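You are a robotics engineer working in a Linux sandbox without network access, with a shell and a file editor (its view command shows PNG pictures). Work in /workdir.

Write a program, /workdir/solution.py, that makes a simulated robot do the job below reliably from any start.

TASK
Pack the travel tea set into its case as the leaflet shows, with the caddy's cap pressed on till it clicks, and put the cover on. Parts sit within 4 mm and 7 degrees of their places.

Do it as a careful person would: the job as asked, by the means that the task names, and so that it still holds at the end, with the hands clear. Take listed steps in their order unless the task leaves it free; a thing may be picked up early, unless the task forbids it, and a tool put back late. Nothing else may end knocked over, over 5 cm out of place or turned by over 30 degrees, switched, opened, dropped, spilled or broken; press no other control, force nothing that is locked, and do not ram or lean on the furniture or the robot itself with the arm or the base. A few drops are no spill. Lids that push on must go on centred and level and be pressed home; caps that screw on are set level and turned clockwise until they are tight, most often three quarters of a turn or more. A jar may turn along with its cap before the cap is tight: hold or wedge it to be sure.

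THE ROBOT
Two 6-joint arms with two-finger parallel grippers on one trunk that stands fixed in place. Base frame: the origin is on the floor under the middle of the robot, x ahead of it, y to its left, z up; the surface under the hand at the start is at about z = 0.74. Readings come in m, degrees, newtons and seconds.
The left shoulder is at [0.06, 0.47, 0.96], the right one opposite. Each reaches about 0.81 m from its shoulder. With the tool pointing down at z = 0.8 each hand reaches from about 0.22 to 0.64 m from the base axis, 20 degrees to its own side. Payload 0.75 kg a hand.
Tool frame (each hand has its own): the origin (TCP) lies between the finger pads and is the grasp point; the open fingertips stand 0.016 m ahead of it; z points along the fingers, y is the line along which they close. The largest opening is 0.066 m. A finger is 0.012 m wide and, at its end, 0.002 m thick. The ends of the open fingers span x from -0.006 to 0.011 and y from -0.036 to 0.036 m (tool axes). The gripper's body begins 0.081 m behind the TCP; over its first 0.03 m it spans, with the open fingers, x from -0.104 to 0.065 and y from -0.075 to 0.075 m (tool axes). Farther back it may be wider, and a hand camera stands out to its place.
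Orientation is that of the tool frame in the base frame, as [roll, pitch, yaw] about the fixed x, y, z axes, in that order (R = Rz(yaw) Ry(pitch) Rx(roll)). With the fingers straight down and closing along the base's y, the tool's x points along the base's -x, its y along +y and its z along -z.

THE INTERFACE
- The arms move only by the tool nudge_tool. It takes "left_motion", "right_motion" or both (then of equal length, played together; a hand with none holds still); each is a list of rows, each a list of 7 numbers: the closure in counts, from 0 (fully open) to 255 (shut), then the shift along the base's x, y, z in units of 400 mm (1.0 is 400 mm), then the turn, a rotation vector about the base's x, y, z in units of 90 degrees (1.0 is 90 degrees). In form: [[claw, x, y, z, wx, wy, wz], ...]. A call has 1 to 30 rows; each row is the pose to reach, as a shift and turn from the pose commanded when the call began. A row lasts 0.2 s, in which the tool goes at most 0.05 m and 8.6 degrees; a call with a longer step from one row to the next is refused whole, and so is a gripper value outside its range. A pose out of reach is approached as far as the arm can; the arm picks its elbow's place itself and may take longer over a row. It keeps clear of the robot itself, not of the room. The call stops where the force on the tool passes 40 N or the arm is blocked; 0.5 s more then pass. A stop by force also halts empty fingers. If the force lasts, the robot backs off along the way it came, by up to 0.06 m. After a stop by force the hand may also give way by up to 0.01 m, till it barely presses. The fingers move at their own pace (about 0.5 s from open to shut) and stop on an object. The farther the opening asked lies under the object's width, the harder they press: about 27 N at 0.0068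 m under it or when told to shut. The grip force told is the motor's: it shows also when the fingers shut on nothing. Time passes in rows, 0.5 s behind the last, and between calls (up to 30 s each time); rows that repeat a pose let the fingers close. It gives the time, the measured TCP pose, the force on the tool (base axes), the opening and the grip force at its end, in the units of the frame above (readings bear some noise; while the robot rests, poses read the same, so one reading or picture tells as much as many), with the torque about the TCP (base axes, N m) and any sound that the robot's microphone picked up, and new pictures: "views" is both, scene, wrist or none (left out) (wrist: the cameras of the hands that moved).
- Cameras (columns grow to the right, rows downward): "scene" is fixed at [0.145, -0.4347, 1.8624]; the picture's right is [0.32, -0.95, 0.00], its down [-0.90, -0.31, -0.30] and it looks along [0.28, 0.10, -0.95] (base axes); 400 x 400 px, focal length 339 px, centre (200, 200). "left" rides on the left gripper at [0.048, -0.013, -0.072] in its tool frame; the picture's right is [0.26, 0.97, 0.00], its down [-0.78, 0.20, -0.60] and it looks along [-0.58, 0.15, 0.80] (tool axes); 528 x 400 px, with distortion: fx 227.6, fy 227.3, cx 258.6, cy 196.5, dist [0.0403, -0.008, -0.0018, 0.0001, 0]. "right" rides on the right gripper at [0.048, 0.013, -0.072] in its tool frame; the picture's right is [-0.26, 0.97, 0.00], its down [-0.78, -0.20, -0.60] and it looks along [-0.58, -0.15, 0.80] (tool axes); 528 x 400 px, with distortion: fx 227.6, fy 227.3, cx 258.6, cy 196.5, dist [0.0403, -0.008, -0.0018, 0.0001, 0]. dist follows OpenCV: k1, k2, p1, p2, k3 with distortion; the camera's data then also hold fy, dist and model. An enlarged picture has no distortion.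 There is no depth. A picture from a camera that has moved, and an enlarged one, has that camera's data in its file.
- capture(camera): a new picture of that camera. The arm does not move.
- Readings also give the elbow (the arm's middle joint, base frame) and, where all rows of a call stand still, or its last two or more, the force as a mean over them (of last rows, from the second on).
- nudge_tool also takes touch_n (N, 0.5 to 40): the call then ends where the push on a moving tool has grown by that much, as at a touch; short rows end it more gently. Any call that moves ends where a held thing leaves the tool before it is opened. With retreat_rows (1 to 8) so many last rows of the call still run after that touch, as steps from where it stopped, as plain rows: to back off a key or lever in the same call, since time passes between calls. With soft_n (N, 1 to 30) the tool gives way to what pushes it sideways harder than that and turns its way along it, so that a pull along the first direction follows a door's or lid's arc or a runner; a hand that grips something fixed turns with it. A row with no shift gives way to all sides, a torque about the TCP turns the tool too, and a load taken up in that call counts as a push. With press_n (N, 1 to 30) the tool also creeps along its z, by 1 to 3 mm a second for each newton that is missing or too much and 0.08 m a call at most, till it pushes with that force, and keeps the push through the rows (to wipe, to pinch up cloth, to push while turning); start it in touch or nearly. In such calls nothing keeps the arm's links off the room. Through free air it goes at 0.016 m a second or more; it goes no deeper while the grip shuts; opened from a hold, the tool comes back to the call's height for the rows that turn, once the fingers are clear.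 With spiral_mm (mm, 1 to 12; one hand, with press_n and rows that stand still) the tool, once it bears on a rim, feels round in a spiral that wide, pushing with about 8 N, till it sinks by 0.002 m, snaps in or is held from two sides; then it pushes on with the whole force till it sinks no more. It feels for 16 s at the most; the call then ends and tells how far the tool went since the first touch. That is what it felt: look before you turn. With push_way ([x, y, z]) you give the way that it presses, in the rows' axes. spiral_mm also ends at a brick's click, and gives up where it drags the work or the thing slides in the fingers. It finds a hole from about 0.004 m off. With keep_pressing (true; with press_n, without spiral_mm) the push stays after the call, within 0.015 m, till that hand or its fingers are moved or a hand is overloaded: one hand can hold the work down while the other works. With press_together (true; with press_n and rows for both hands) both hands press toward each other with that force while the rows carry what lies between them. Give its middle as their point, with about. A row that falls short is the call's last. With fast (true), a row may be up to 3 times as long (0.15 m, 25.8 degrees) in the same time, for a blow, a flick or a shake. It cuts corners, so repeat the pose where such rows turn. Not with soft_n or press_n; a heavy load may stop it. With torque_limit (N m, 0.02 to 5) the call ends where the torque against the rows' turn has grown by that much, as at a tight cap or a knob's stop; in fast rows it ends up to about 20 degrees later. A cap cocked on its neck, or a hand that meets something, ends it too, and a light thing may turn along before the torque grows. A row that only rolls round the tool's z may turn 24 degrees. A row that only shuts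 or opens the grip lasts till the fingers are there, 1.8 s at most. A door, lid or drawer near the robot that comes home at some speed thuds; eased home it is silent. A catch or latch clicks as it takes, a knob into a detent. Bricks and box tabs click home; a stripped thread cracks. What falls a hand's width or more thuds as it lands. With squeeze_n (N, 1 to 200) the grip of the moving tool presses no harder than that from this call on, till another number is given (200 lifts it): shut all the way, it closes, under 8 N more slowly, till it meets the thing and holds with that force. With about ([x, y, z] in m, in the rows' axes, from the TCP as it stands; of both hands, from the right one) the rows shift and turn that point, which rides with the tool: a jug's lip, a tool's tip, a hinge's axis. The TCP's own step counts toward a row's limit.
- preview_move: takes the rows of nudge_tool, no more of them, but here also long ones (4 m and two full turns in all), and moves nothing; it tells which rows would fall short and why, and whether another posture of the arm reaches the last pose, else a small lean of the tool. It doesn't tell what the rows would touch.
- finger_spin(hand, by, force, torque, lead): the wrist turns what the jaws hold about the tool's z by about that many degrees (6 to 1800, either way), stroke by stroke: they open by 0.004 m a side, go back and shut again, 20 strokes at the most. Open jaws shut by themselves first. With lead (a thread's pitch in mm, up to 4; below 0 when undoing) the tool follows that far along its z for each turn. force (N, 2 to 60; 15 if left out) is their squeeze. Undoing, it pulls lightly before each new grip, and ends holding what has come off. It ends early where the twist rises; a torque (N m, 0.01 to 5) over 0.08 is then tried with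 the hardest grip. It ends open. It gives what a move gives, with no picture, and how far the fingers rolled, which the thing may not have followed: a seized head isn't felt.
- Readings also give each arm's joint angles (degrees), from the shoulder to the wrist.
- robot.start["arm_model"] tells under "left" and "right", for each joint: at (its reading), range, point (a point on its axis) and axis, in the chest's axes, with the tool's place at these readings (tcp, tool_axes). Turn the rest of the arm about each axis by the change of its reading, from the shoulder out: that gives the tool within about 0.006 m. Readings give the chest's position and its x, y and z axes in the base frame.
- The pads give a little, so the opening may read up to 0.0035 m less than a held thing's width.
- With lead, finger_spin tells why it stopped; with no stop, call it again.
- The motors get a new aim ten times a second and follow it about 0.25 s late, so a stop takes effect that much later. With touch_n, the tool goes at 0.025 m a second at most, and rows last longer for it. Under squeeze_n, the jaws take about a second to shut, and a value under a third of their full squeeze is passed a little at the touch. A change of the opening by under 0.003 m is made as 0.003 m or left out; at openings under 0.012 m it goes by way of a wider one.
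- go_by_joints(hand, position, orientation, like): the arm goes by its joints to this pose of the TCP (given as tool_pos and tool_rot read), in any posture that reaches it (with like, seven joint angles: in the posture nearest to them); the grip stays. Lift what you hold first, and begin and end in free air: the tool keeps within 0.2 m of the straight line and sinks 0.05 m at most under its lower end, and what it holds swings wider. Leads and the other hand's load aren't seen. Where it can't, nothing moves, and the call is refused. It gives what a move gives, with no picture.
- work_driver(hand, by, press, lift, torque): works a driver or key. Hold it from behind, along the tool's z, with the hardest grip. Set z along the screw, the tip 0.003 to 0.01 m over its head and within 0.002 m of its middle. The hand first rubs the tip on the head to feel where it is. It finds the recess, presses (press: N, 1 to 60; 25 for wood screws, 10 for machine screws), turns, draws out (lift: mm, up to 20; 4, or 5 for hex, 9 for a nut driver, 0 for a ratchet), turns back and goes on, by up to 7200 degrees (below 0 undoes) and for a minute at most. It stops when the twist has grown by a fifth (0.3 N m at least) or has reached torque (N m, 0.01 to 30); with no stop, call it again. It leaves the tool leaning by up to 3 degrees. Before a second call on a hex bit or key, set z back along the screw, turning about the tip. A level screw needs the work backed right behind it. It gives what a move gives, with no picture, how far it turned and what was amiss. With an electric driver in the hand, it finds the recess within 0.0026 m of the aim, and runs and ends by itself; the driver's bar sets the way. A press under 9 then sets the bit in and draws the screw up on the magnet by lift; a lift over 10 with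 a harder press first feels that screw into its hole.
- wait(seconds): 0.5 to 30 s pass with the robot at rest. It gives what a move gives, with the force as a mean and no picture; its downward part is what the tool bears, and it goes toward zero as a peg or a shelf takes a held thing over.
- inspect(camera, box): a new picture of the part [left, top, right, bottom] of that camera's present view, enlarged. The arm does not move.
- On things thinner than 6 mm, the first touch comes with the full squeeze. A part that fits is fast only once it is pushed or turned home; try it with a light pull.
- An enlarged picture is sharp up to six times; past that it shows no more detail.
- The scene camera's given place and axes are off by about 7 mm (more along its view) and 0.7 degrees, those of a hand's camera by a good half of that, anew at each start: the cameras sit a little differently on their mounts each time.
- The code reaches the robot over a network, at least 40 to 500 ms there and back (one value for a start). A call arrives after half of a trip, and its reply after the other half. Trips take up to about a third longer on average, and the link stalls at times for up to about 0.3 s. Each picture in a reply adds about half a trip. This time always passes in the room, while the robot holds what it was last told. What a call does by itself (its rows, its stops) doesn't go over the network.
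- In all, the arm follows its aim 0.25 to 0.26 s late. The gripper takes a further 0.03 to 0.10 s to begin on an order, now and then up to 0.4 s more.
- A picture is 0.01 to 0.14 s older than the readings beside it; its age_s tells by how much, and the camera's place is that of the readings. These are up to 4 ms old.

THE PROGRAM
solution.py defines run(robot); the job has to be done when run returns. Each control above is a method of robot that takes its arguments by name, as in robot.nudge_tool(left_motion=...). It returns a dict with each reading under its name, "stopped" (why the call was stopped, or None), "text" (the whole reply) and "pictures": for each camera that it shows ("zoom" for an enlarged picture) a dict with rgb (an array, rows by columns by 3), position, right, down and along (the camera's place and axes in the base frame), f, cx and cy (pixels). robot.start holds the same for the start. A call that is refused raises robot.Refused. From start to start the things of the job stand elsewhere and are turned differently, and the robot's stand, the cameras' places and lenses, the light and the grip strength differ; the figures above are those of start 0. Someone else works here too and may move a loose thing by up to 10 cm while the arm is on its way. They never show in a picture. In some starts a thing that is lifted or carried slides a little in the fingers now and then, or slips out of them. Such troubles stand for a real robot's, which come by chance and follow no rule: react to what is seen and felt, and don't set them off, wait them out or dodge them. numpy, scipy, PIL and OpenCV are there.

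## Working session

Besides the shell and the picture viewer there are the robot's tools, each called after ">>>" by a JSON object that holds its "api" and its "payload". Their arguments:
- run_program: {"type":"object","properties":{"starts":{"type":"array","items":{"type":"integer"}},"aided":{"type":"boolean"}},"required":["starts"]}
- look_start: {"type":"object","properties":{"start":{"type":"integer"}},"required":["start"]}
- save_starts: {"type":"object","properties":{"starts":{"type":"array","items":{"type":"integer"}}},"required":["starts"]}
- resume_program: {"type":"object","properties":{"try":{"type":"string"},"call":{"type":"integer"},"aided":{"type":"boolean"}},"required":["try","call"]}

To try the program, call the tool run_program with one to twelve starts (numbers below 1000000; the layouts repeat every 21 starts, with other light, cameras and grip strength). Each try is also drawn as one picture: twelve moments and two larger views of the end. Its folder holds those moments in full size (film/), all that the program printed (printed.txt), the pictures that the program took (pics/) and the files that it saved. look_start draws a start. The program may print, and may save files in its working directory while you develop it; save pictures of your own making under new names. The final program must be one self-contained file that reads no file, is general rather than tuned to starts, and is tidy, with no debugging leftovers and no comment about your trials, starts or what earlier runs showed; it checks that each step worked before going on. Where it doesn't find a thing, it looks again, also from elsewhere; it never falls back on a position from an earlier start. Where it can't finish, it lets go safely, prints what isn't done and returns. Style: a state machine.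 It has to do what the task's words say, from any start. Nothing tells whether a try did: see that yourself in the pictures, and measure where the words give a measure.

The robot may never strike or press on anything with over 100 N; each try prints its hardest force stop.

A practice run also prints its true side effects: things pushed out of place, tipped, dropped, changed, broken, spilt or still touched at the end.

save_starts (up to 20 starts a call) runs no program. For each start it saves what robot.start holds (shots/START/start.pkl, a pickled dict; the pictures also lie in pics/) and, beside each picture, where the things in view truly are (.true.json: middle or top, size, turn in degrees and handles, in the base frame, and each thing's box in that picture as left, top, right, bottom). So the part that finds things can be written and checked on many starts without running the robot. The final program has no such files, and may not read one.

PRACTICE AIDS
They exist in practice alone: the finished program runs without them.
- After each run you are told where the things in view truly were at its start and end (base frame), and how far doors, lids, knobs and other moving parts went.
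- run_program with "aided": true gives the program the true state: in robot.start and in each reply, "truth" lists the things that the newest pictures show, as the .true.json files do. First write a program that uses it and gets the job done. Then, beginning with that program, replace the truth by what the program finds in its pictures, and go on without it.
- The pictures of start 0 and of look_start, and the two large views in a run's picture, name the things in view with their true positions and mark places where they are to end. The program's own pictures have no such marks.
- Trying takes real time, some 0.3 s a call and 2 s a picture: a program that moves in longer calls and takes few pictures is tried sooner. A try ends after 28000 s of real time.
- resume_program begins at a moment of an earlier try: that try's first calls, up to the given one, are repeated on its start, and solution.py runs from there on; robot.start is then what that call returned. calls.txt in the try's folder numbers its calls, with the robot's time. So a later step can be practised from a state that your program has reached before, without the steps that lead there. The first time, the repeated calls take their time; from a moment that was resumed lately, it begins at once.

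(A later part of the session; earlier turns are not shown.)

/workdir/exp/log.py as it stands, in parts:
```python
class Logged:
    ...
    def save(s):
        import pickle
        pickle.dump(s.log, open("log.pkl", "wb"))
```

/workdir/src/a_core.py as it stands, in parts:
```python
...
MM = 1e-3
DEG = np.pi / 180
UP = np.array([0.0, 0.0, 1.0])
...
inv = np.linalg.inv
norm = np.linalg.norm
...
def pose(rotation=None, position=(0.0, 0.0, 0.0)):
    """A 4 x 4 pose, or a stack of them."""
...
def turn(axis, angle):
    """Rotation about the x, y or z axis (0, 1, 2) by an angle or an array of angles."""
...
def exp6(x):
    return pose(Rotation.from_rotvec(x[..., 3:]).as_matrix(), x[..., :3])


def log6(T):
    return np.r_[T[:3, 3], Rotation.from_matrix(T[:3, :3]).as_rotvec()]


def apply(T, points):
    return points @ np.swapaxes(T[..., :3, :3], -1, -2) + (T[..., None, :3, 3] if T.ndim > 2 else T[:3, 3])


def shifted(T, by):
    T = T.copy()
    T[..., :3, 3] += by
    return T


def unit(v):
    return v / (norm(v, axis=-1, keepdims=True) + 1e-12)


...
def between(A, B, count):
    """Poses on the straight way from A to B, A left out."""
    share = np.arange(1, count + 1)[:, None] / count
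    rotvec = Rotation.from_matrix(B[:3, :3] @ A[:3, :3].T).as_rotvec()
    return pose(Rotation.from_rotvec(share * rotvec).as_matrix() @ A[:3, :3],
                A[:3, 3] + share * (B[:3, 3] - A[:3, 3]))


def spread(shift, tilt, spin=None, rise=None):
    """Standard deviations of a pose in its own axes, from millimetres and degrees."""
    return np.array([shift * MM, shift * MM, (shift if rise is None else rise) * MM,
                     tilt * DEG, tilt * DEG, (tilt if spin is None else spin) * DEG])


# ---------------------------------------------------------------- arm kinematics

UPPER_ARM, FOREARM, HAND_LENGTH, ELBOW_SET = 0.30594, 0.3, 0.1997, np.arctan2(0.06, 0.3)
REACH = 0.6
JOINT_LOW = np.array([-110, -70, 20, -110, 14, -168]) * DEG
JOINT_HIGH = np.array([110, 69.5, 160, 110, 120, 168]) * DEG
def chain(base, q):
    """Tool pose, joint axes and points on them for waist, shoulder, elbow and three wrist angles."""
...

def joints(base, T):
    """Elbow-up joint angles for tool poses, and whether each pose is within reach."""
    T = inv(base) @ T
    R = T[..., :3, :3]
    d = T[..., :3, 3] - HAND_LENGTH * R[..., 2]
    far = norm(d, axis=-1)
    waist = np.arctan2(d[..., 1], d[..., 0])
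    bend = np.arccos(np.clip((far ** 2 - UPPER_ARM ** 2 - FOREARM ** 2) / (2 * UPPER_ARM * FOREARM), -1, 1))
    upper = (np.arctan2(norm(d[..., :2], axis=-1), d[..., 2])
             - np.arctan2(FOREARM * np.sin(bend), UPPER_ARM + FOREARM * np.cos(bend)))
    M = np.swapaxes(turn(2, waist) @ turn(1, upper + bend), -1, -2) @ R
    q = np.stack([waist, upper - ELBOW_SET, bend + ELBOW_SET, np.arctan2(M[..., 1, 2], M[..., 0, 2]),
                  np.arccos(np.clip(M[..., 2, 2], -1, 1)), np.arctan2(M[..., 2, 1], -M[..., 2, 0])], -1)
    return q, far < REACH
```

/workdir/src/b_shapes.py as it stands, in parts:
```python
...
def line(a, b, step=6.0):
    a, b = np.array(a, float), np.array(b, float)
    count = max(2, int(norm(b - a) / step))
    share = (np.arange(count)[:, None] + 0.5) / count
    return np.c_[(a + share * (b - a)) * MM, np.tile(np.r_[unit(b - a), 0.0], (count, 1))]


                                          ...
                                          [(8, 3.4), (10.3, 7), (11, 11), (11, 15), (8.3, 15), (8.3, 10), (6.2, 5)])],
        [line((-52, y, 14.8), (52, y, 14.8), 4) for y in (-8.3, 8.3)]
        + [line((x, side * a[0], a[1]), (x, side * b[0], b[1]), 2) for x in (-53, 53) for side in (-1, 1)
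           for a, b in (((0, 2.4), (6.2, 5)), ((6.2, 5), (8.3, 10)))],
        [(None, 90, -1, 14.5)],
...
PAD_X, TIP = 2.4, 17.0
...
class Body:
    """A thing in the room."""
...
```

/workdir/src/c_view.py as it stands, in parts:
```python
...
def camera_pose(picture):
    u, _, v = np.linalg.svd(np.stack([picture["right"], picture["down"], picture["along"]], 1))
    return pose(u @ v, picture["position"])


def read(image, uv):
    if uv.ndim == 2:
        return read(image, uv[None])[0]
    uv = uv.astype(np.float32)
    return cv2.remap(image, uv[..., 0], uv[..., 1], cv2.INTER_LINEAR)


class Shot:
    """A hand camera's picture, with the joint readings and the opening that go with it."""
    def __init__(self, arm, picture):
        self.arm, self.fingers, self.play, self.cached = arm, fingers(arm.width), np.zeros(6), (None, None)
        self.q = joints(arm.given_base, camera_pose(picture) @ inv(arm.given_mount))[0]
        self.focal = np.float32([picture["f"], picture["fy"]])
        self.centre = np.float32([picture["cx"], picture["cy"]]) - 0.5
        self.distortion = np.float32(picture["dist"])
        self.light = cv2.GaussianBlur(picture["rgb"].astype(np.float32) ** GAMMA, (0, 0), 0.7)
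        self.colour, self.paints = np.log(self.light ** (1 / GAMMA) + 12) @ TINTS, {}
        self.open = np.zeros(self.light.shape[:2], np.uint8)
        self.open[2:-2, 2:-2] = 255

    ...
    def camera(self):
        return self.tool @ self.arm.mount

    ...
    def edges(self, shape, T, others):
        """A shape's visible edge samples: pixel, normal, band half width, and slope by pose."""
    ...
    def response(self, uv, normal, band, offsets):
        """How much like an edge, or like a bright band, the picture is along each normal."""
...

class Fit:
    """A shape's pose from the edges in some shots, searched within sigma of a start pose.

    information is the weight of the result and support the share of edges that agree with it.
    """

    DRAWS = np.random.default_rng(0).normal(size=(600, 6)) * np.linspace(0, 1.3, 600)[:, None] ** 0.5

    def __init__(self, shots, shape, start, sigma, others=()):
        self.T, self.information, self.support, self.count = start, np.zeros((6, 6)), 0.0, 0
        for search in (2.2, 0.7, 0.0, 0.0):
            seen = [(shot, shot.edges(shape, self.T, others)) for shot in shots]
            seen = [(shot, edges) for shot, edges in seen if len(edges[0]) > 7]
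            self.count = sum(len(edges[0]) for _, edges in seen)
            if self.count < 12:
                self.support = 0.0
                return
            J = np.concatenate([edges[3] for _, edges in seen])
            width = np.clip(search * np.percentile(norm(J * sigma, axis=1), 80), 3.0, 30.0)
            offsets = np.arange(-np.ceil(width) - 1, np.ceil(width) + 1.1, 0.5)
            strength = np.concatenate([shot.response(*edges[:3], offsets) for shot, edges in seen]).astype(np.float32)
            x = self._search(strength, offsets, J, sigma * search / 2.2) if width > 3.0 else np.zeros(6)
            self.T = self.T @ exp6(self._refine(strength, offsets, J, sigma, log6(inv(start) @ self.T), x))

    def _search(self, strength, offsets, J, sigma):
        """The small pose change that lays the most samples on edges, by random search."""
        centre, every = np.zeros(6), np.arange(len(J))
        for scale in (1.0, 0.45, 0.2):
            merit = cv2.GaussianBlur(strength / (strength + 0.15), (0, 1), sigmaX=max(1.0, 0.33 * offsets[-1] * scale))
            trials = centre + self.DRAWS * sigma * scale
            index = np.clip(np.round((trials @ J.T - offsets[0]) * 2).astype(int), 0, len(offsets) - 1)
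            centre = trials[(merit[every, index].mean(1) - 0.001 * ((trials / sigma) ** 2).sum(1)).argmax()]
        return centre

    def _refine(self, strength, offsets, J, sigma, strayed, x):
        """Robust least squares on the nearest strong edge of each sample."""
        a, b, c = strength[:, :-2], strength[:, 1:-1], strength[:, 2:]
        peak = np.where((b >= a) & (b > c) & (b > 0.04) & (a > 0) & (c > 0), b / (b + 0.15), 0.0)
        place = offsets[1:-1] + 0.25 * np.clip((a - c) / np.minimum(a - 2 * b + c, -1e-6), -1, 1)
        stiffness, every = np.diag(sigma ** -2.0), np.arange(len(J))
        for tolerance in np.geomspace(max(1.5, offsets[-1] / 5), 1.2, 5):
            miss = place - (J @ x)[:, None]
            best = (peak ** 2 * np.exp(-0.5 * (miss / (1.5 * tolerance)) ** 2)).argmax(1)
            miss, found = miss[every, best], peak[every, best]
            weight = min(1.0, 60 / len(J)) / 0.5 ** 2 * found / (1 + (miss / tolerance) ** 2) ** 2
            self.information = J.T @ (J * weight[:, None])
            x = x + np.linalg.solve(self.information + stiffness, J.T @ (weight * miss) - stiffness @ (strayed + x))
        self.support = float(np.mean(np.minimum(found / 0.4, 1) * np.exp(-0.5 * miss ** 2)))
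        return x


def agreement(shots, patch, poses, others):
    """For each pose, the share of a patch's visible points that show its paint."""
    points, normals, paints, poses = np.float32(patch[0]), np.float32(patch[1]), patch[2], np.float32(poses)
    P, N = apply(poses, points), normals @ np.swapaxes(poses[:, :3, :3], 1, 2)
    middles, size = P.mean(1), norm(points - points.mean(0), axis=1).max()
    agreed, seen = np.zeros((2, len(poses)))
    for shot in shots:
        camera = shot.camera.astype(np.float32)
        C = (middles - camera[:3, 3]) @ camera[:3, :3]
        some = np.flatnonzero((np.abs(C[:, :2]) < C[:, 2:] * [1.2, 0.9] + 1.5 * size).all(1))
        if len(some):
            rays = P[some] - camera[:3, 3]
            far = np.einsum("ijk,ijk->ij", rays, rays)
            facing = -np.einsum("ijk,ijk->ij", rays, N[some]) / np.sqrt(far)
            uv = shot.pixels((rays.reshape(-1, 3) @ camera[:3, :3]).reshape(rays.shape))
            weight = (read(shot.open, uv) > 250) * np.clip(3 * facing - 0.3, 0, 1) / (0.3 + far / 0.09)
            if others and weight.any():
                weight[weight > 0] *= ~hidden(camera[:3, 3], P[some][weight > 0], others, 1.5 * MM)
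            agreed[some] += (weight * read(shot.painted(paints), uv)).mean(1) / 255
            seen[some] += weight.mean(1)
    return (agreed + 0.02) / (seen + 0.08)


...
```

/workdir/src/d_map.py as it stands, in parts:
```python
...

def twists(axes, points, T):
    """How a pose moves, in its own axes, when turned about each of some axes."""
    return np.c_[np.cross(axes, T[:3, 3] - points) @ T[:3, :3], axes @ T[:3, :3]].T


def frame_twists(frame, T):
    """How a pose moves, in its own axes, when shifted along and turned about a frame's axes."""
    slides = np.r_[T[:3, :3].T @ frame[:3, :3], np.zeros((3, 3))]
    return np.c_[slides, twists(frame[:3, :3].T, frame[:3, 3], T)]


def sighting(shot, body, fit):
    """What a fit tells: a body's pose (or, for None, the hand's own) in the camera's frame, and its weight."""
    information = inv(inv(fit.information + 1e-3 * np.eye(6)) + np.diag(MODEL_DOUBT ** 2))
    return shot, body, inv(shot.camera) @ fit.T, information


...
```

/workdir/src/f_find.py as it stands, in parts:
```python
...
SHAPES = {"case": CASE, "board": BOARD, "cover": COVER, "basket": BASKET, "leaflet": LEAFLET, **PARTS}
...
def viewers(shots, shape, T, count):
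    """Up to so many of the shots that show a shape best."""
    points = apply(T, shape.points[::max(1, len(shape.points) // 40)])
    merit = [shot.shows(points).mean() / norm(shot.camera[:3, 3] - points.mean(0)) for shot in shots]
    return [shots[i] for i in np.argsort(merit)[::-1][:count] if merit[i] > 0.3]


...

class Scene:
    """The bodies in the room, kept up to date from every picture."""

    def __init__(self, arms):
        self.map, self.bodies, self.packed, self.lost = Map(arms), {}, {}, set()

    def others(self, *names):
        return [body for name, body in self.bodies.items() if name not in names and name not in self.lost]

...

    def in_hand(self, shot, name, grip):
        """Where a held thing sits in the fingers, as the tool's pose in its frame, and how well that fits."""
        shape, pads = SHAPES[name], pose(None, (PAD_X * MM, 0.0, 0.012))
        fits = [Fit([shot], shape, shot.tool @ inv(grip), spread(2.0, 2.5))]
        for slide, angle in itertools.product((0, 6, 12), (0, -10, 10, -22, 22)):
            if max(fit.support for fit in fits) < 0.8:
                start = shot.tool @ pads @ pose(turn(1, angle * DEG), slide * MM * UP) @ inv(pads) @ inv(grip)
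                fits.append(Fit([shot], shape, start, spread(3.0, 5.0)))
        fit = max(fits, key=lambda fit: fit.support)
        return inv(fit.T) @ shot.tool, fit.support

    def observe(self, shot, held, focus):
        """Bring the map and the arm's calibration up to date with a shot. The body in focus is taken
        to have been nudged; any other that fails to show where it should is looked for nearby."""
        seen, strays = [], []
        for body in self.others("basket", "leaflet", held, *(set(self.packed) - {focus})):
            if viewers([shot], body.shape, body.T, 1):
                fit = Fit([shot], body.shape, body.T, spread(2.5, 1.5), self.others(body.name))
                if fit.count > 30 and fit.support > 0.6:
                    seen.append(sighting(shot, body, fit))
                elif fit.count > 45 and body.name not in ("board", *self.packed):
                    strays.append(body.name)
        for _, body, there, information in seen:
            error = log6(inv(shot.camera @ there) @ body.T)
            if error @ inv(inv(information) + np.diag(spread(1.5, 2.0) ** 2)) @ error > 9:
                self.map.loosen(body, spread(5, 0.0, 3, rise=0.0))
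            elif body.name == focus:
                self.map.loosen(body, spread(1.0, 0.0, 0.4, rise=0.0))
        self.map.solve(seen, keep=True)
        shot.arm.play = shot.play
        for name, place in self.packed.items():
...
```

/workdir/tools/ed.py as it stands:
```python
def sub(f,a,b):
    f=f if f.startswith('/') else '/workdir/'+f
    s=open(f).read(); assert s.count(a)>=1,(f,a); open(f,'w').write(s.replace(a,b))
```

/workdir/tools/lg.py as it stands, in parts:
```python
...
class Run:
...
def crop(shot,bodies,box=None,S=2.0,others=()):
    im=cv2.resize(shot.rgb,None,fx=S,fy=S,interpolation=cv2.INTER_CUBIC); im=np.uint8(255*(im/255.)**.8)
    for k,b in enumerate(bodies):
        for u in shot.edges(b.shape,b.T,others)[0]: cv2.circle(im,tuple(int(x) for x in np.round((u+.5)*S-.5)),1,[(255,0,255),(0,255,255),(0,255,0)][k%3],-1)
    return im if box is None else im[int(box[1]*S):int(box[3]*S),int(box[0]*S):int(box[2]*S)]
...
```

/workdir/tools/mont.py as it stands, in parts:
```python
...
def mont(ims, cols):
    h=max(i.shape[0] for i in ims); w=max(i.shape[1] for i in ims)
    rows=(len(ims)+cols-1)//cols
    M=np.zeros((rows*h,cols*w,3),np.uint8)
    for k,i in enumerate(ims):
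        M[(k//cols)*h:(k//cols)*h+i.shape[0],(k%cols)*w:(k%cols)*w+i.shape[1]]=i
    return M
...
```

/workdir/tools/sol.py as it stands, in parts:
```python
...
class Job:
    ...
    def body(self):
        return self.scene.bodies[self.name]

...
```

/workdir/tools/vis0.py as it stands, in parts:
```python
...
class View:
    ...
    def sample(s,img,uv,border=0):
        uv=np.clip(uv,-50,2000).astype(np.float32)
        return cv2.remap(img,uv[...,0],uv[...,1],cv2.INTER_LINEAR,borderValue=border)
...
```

View /workdir/out/m1.png

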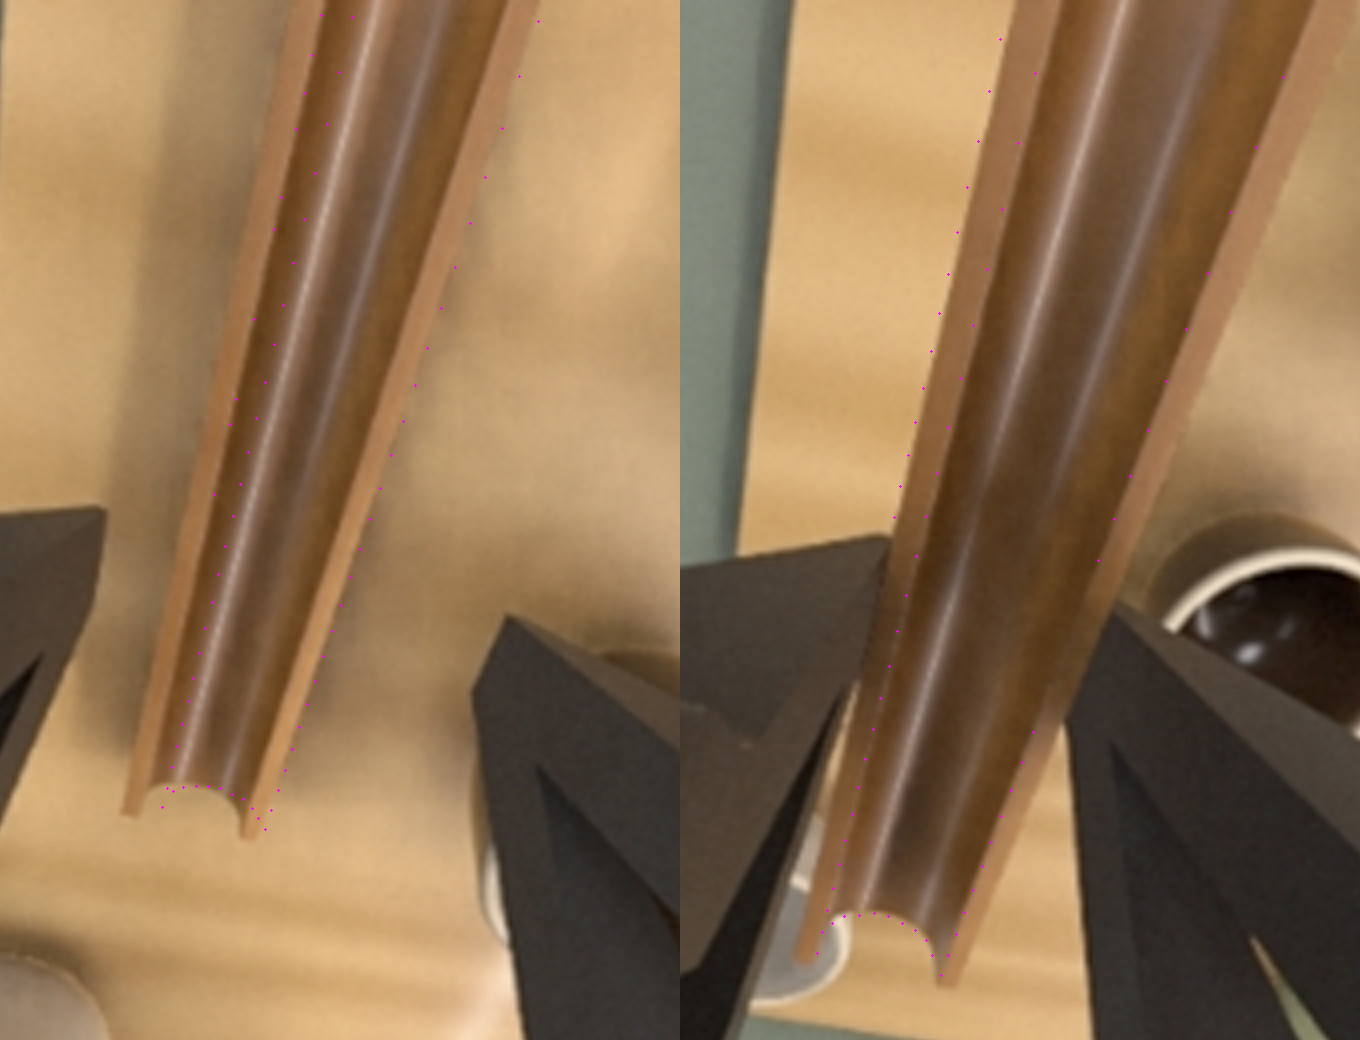

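```bash
cd /workdir/tools && python - <<'E'
from ed import sub
sub('src/b_shapes.py','''        [line((-52, y, 14.8), (52, y, 14.8), 4) for y in (-8.3, 8.3)]
        + [line((x, side * a[0], a[1]), (x, side * b[0], b[1]), 2) for x in (-53, 53) for side in (-1, 1)
           for a, b in (((0, 2.4), (6.2, 5)), ((6.2, 5), (8.3, 10)))],''','''        [line((-52, y, 15), (52, y, 15), 4) for y in (-11, -8.2, 8.2, 11)]
        + [line((x, side * a[0], a[1]), (x, side * b[0], b[1]), 1.2) for x in (-53, 53) for side in (-1, 1)
           for a, b in (((0, 2.4), (6.2, 5)), ((6.2, 5), (8.2, 10)), ((8.2, 15), (11, 15)))],''')
s=open('../src/c_view.py').read()
a=s.index('class Fit:'); b=s.index('def agreement')
s=s[:a]+'''class Fit:
    """A shape's pose from the edges in some shots, searched within sigma of a start pose.

    sigma is in the shape's own axes, or in those of a pivot. information is the weight of the
    result and support the share of edges that agree with it.
    """

    DRAWS = np.random.default_rng(0).normal(size=(600, 6)) * np.linspace(0, 1.3, 600)[:, None] ** 0.5

    def __init__(self, shots, shape, start, sigma, others=(), pivot=None):
        self.T, self.information, self.support, self.count = start, np.zeros((6, 6)), 0.0, 0
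        self.root = frame_twists(start if pivot is None else pivot, start) * sigma
        for search in (2.2, 0.7, 0.0, 0.0):
            seen = [(shot, shot.edges(shape, self.T, others)) for shot in shots]
            seen = [(shot, edges) for shot, edges in seen if len(edges[0]) > 7]
            self.count = sum(len(edges[0]) for _, edges in seen)
            if self.count < 12:
                self.support = 0.0
                return
            J = np.concatenate([edges[3] for _, edges in seen])
            width = np.clip(search * np.percentile(norm(J @ self.root, axis=1), 80), 3.0, 30.0)
            offsets = np.arange(-np.ceil(width) - 1, np.ceil(width) + 1.1, 0.5)
            strength = np.concatenate([shot.response(*edges[:3], offsets) for shot, edges in seen]).astype(np.float32)
            x = self._search(strength, offsets, J, self.root * search / 2.2) if width > 3.0 else np.zeros(6)
            self.T = self.T @ exp6(self._refine(strength, offsets, J, log6(inv(start) @ self.T), x))

    def _search(self, strength, offsets, J, root):
        """The small pose change that lays the most samples on edges, by random search."""
        centre, every = np.zeros(6), np.arange(len(J))
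        for scale in (1.0, 0.45, 0.2):
            merit = cv2.GaussianBlur(strength / (strength + 0.15), (0, 1), sigmaX=max(1.0, 0.33 * offsets[-1] * scale))
            trials = centre + self.DRAWS * scale
            index = np.clip(np.round((trials @ (J @ root).T - offsets[0]) * 2).astype(int), 0, len(offsets) - 1)
            centre = trials[(merit[every, index].mean(1) - 0.001 * (trials ** 2).sum(1)).argmax()]
        return root @ centre

    def _refine(self, strength, offsets, J, strayed, x):
        """Robust least squares on the nearest strong edge of each sample."""
        a, b, c = strength[:, :-2], strength[:, 1:-1], strength[:, 2:]
        peak = np.where((b >= a) & (b > c) & (b > 0.04) & (a > 0) & (c > 0), b / (b + 0.15), 0.0)
        place = offsets[1:-1] + 0.25 * np.clip((a - c) / np.minimum(a - 2 * b + c, -1e-6), -1, 1)
        stiffness, every = inv(self.root @ self.root.T), np.arange(len(J))
'''+s[s.index('        for tolerance in np.geomspace'):]
open('../src/c_view.py','w').write(s)
s=open('../src/d_map.py').read()
a=s.index('def twists'); b=s.index('def sighting')
tw=s[a:b]; open('../src/d_map.py','w').write(s[:a]+s[b:])
sub('src/a_core.py','''# ---------------------------------------------------------------- arm kinematics''',tw+'''# ---------------------------------------------------------------- arm kinematics''')
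sub('src/a_core.py','''def joints(base, T):
    """Elbow-up joint angles for tool poses, and whether each pose is within reach."""''','''def joints(base, T):
    """Elbow-up joint angles for tool poses; a pose out of reach gives a straight elbow."""''')
sub('src/a_core.py','''    q = np.stack([waist, upper - ELBOW_SET, bend + ELBOW_SET, np.arctan2(M[..., 1, 2], M[..., 0, 2]),
                  np.arccos(np.clip(M[..., 2, 2], -1, 1)), np.arctan2(M[..., 2, 1], -M[..., 2, 0])], -1)
    return q, far < REACH
''','''    return np.stack([waist, upper - ELBOW_SET, bend + ELBOW_SET, np.arctan2(M[..., 1, 2], M[..., 0, 2]),
                     np.arccos(np.clip(M[..., 2, 2], -1, 1)), np.arctan2(M[..., 2, 1], -M[..., 2, 0])], -1)
''')
sub('src/a_core.py','JOINT_LOW = np.array([-110, -70, 20, -110, 14, -168]) * DEG','JOINT_LOW = np.array([-110, -70, 27.3, -110, 14, -168]) * DEG\nJOINT_SLACK = np.array([5, 5, 6.5, 10, 6, 6]) * DEG')
sub('src/c_view.py','inv(arm.given_mount))[0]','inv(arm.given_mount))')
E
cat > ../src/e_arm.py <<'E'
# ---------------------------------------------------------------- moving an arm

OPEN = 0.066
FRICTION = np.array([0.33, 0.66, 0.43, 0.1, 0.08, 0.3]) * DEG
SAG = np.array([2.75, 1.5, 3.0]) * DEG
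SCATTER = spread(0.5, 0.12)


class Blocked(Exception):
    """An arm cannot go where it is meant to."""


class Arm:
    """One arm. It rests off its aim by a pose offset, by its sag, and by a friction band against
    each joint's last motion. A Kalman filter learns the three, and every row makes up for them."""

    def __init__(self, robot, hand):
        self.robot, self.hand, self.reply = robot, hand, robot.start
        start = robot.start
        shoulder = start["chest position"] + np.array(start["arm_model"][hand]["point"][1]) @ start["chest axes"]
        self.given_base = self.base = pose(None, shoulder)
        self.side = 1 if hand == "left" else -1
        self.given_mount = inv(self.reading) @ camera_pose(start["pictures"][hand])
        self.mount, self.offset, self.play = self.given_mount, np.zeros(6), np.zeros(6)
        self.claw, self.heard = 0.0, ""
        self._restart(sagged=True)

    @property
    def reading(self):
        rotation = Rotation.from_euler("xyz", self.reply[self.hand + "_tool_rot"], degrees=True)
        return pose(rotation.as_matrix(), self.reply[self.hand + "_tool_pos"])

    @property
    def q(self):
        return joints(self.given_base, self.reading)

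    @property
    def tool(self):
        """Where the tool truly is."""
        return chain(self.base, self.q + self.offset + self.play)[0]

    @property
    def width(self):
        return self.reply[self.hand + "_grip_width"]

    def solve(self, T):
        """True joint angles for true tool poses, and whether the arm can take them with ease."""
        q = joints(self.base, T)
        return q, np.all((np.minimum(q, q - self.offset) > JOINT_LOW) & (q - self.offset < JOINT_HIGH), axis=-1)

    def drawn_in(self, T):
        """Tool poses drawn toward the shoulder as far as they lie out of easy reach."""
        wrist = T[..., :3, 3] - HAND_LENGTH * T[..., :3, 2] - self.base[:3, 3]
        excess = norm(wrist[..., :2], axis=-1) - np.sqrt(np.maximum((REACH - 4 * MM) ** 2 - wrist[..., 2] ** 2, 0))
        return shifted(T, -np.maximum(excess, 0)[..., None] * unit(wrist * [1, 1, 0]))

    def _restart(self, sagged):
        """Begin the filter anew, with the aim taken from the readings."""
        self.lag = np.r_[np.zeros(6), FRICTION, SAG]
        self.lag_doubt = np.diag(np.r_[spread(3, 1.0), 0.2 * FRICTION + 0.02 * DEG, 0.3 * SAG] ** 2)
        self.aim = self.q - sagged * self._slopes(self.q, np.zeros(6))[0] @ self.lag

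    def _slopes(self, q, way):
        """How the joints' lag depends on the filter's state, and on a change of the tool's pose."""
        T, axes, points = chain(self.given_base, np.maximum(q, JOINT_LOW - JOINT_SLACK))
        by_pose = inv(twists(axes, points, T))
        lever = np.cross(axes, T[:3, 3] - 0.12 * T[:3, 2] - points)[:, 2]
        sag = -lever[:, None] * np.eye(4)[[3, 0, 1, 2, 2, 3], :3]
        return np.c_[by_pose[:, :3] @ T[:3, :3].T, by_pose[:, 3:], -np.diag(way), sag], by_pose

    def unsettle(self, shift, tilt, rise=None):
        """Let the filter doubt its pose offset by so many millimetres and degrees more."""
        self.lag_doubt[:6, :6] += np.diag(spread(shift, tilt, rise=rise) ** 2)

    def _send(self, aims, **options):
        """Play joint aims as rows."""
        targets, last = [], chain(self.given_base, self.aim)[0]
        for T in chain(self.given_base, aims)[0]:
            step = log6(inv(last) @ T)
            targets += list(between(last, T, int(max(norm(step[:3]) / 0.048, norm(step[3:]) / (8.2 * DEG))) + 1))
            last = T
        for batch in np.array_split(np.array(targets), (len(targets) + 20) // 21):
            base = chain(self.given_base, self.aim)[0]
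            rotvec = Rotation.from_matrix(batch[:, :3, :3] @ base[:3, :3].T).as_rotvec(degrees=True)
            rows = np.c_[np.full(len(batch), self.claw), (batch[:, :3, 3] - base[:3, 3]) / 0.4, rotvec / 90]
            self.reply = self.robot.nudge_tool(**{self.hand + "_motion": rows.tolist()}, **options)
            self.aim = joints(self.given_base, batch[-1])
            self.heard += str(self.reply.get("heard", ""))
            if self.reply["stopped"] or "out of reach" in self.reply["text"]:
                self._restart(sagged=not self.reply["stopped"])
                raise Blocked(self.reply["stopped"] or "out of reach")

    def _learn(self, H, by_pose, lag):
        """Correct the filter by the lag measured at some joints. A wild reading counts for less."""
        error = lag - H @ self.lag
        doubt = H @ self.lag_doubt @ H.T + by_pose * SCATTER ** 2 @ by_pose.T + (0.04 * DEG) ** 2 * np.eye(len(H))
        gain = self.lag_doubt @ H.T @ inv(doubt) / max(1.0, np.sqrt(error @ inv(doubt) @ error / 40))
        self.lag = self.lag + gain @ error
        self.lag_doubt -= gain @ H @ self.lag_doubt

    def follow(self, path, free=True, **options):
        """Go through true joint angles, one row each. Only moves in free air teach the filter."""
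        path = np.asarray(path) - self.offset - self.play
        if (path < np.minimum(JOINT_LOW - JOINT_SLACK, self.q - DEG)).any() or (path > JOINT_HIGH + JOINT_SLACK).any():
            raise Blocked("out of reach")
        here, way, aims, before = self.q, np.zeros(6), [], self.reading
        for q in path:
            moves = np.abs(q - here) > 0.05 * DEG
            way, here = np.where(moves, np.sign(q - here), way), np.where(moves, q, here)
            slopes, by_pose = self._slopes(here, way)
            aims.append(here - slopes @ self.lag)
        wanted, aimed = chain(self.given_base, np.array([path, aims]))[0][..., :3, 3]
        if norm(aimed - wanted, axis=1).max() > 0.04:
            self._restart(sagged=True)
            raise Blocked("the arm lags too far")
        self._send(np.array(aims + aims[-1:] * 2), **options)
        travel = min(norm(log6(inv(before) @ self.reading) * [1, 1, 1, 0.2, 0.2, 0.2]), 0.3)
        self.unsettle(0.1 + 3 * travel, 0.02 + 0.6 * travel)
        if free and way.any():
            self._learn(slopes[way != 0], by_pose[way != 0], (self.q - self.aim)[way != 0])

    def straight(self, T, step=0.012, **options):
        """Go along a straight line to a true tool pose."""
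        way = log6(inv(self.tool) @ T)
        count = int(max(norm(way[:3]) / step, norm(way[3:]) / (5 * DEG))) + 1
        self.follow(self.solve(between(self.tool, T, count))[0], **options)

    def settle(self, T, within=0.9 * MM, tries=4):
        """Go to a true tool pose, and try again while it is missed."""
        for _ in range(tries):
            self.straight(T)
            miss = log6(inv(self.tool) @ T)
            if norm(miss[:3]) < within and norm(miss[3:]) < 0.6 * DEG:
                break

    def grip(self, width, **options):
        """Open the fingers to a width, or shut them (width 0)."""
        self.claw = float(np.clip(255 * (1 - width / OPEN), 0, 255))
        self._send(np.array([self.aim] * 2), **options)

    def look(self):
        return Shot(self, self.robot.capture(camera=self.hand)["pictures"][self.hand])


E
python - <<'E'
from ed import sub
s=open('../src/f_find.py').read()
a=s.index('    def in_hand'); b=s.index('    def observe')
s=s[:a]+s[b:]
s=s.replace('''class Scene:''','''def pinched(name, grip):
    """A grip (the tool's pose in a thing's frame) once the fingers have centred and squared the thing."""
    T = inv(grip)
    if not SHAPES[name].round:
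        T = pose(turn(2, np.arctan(T[0, 1] / T[1, 1]))) @ T
    return inv(shifted(T, [0.0, -apply(T, grip[2, 3] * UP + TIP * MM * grip[2, 2] * UP)[1], 0.0]))


def in_hand(shot, name, grip):
    """A fit of a held thing, and whether it has slid from a grip: it can only do so between the pads."""
    shape, start = SHAPES[name], shot.tool @ inv(grip)
    pads = shot.tool @ pose(None, (PAD_X * MM, 0.0, 0.012))
    firm = Fit([shot], shape, start, np.r_[1.2 * MM, 0.4 * MM, 1.2 * MM, 1.2 * DEG, 1.5 * DEG, 0.5 * DEG], pivot=pads)
    best, loose = firm, np.r_[3 * MM, 0.5 * MM, 3 * MM, 3 * DEG, 5 * DEG, 0.5 * DEG]
    for slide, angle in itertools.product((0, 6, 12), (0, -10, 10, -22, 22)):
        if best.support < 0.85 or not (slide or angle):
            slid = pads @ pose(turn(1, angle * DEG), slide * MM * UP) @ inv(pads) @ start
            best = max(best, Fit([shot], shape, slid, loose, pivot=pads), key=lambda fit: fit.support)
    return (best, True) if best.support > max(firm.support + 0.07, 0.7) else (firm, False)


class Scene:''')
s=s.replace('''            if viewers([shot], body.shape, body.T, 1):
                fit = Fit([shot], body.shape, body.T, spread(2.5, 1.5), self.others(body.name))
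                if fit.count > 30 and fit.support > 0.6:
                    seen.append(sighting(shot, body, fit))
                elif fit.count > 45 and body.name not in ("board", *self.packed):
                    strays.append(body.name)
''','''            if norm(body.middle - shot.camera[:3, 3]) < 0.3 + body.shape.size:
                fit = Fit([shot], body.shape, body.T, spread(2.0, 0.8), self.others(body.name), pivot=shot.tool)
                if fit.count > 30 and fit.support > 0.6:
                    seen.append(sighting(shot, body, fit))
                elif fit.count > 45 and body.name not in ("board", *self.packed):
                    strays.append(body.name)
''')
open('../src/f_find.py','w').write(s)
E
python - <<'E'
from lg import *
R=Run('016'); ims=[]
for i in (42,44,49,51,56,58):
    job,focus,shot=R.look(i)
    if job.grip is None:
        T=job.body.T; f=Fit([shot],job.body.shape,T,spread(2,.8),pivot=shot.tool)
    else:
        g=pinched('scoop',R.look(49)[0].grip); T=shot.tool@inv(g); f,sl=in_hand(shot,'scoop',g); print(sl,end=' ')
    print(i,f.support,f.count,log6(inv(T)@f.T)*[1e3,1e3,1e3,57,57,57])
    for b in job.scene.others('basket','leaflet','scoop'):
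        ff=Fit([shot],b.shape,b.T,spread(2,.8),job.scene.others(b.name),pivot=shot.tool)
        if ff.count>12: print('     ',b.name,ff.count,round(ff.support,2),(apply(ff.T,b.shape.middle)-b.middle)*1e3)
    ims.append(crop(shot,[Body('',job.body.shape,f.T)],(190,0,360,260),3))
save('../out/m1.png',mont(ims[1:4],3))
E
```

```text
42 0.9100825415954834 134 [ 0.41  0.3   0.32 -0.13 -0.82  0.19]
      case 336 0.85 [0.38 1.12 0.97]
      board 38 1.0 [0.23 0.39 0.14]
      cover 52 0.86 [ 2.51  0.61 -1.  ]
      white cup 62 0.93 [ 0.69 -1.24  1.01]
      lid 26 0.64 [-5.15  1.81 -6.68]
      blue cup 80 0.88 [ 1.01 -0.94  0.67]
      black cup 43 0.76 [ 0.64 -0.67  1.64]
44 0.9312432245906592 123 [ 1.24 -3.11 -1.44 -0.36 -0.25 -0.18]
      case 214 0.77 [-0.42  2.32  0.59]
      board 25 0.99 [-0.29  0.62 -0.2 ]
      white cup 54 0.96 [-0.05 -1.05  0.13]
      blue cup 61 0.81 [ 0.38 -0.04  0.23]
False 49 0.8462028172171702 105 [ 0.8   0.11 -0.73 -0.64  0.56  0.28]
      case 215 0.81 [-1.33  1.88 -0.03]
      board 32 1.0 [-0.62  0.78 -0.63]
      cover 51 0.83 [ 0.64  0.43 -2.74]
      cap 13 0.69 [-0.29  0.29 -0.5 ]
      white cup 28 0.67 [-0.56  0.06  0.81]
      lid 26 0.69 [-5.99  1.48 -7.7 ]
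      pot 20 0.49 [ 0.65  0.16 -0.73]
      blue cup 79 0.87 [-0.29  0.02  0.15]
      black cup 42 0.86 [-0.17  0.23  0.47]
False 51 0.8707603205455569 105 [ 0.38  0.03 -2.57 -0.86  0.11  0.28]
      case 86 0.82 [-2.15  1.43 -0.08]
      cover 56 0.73 [-1.01  0.3  -1.29]
False 56 0.8793411104138015 104 [ 0.35  0.   -2.48 -0.91  0.11  0.29]
False 58 0.9127577060434657 103 [ 0.33  0.13 -2.73 -0.68 -0.25  0.18]
      case 15 0.53 [ 1.45  1.85 -0.62]
      cover 26 0.99 [ 1.46  0.67 -1.44]
```

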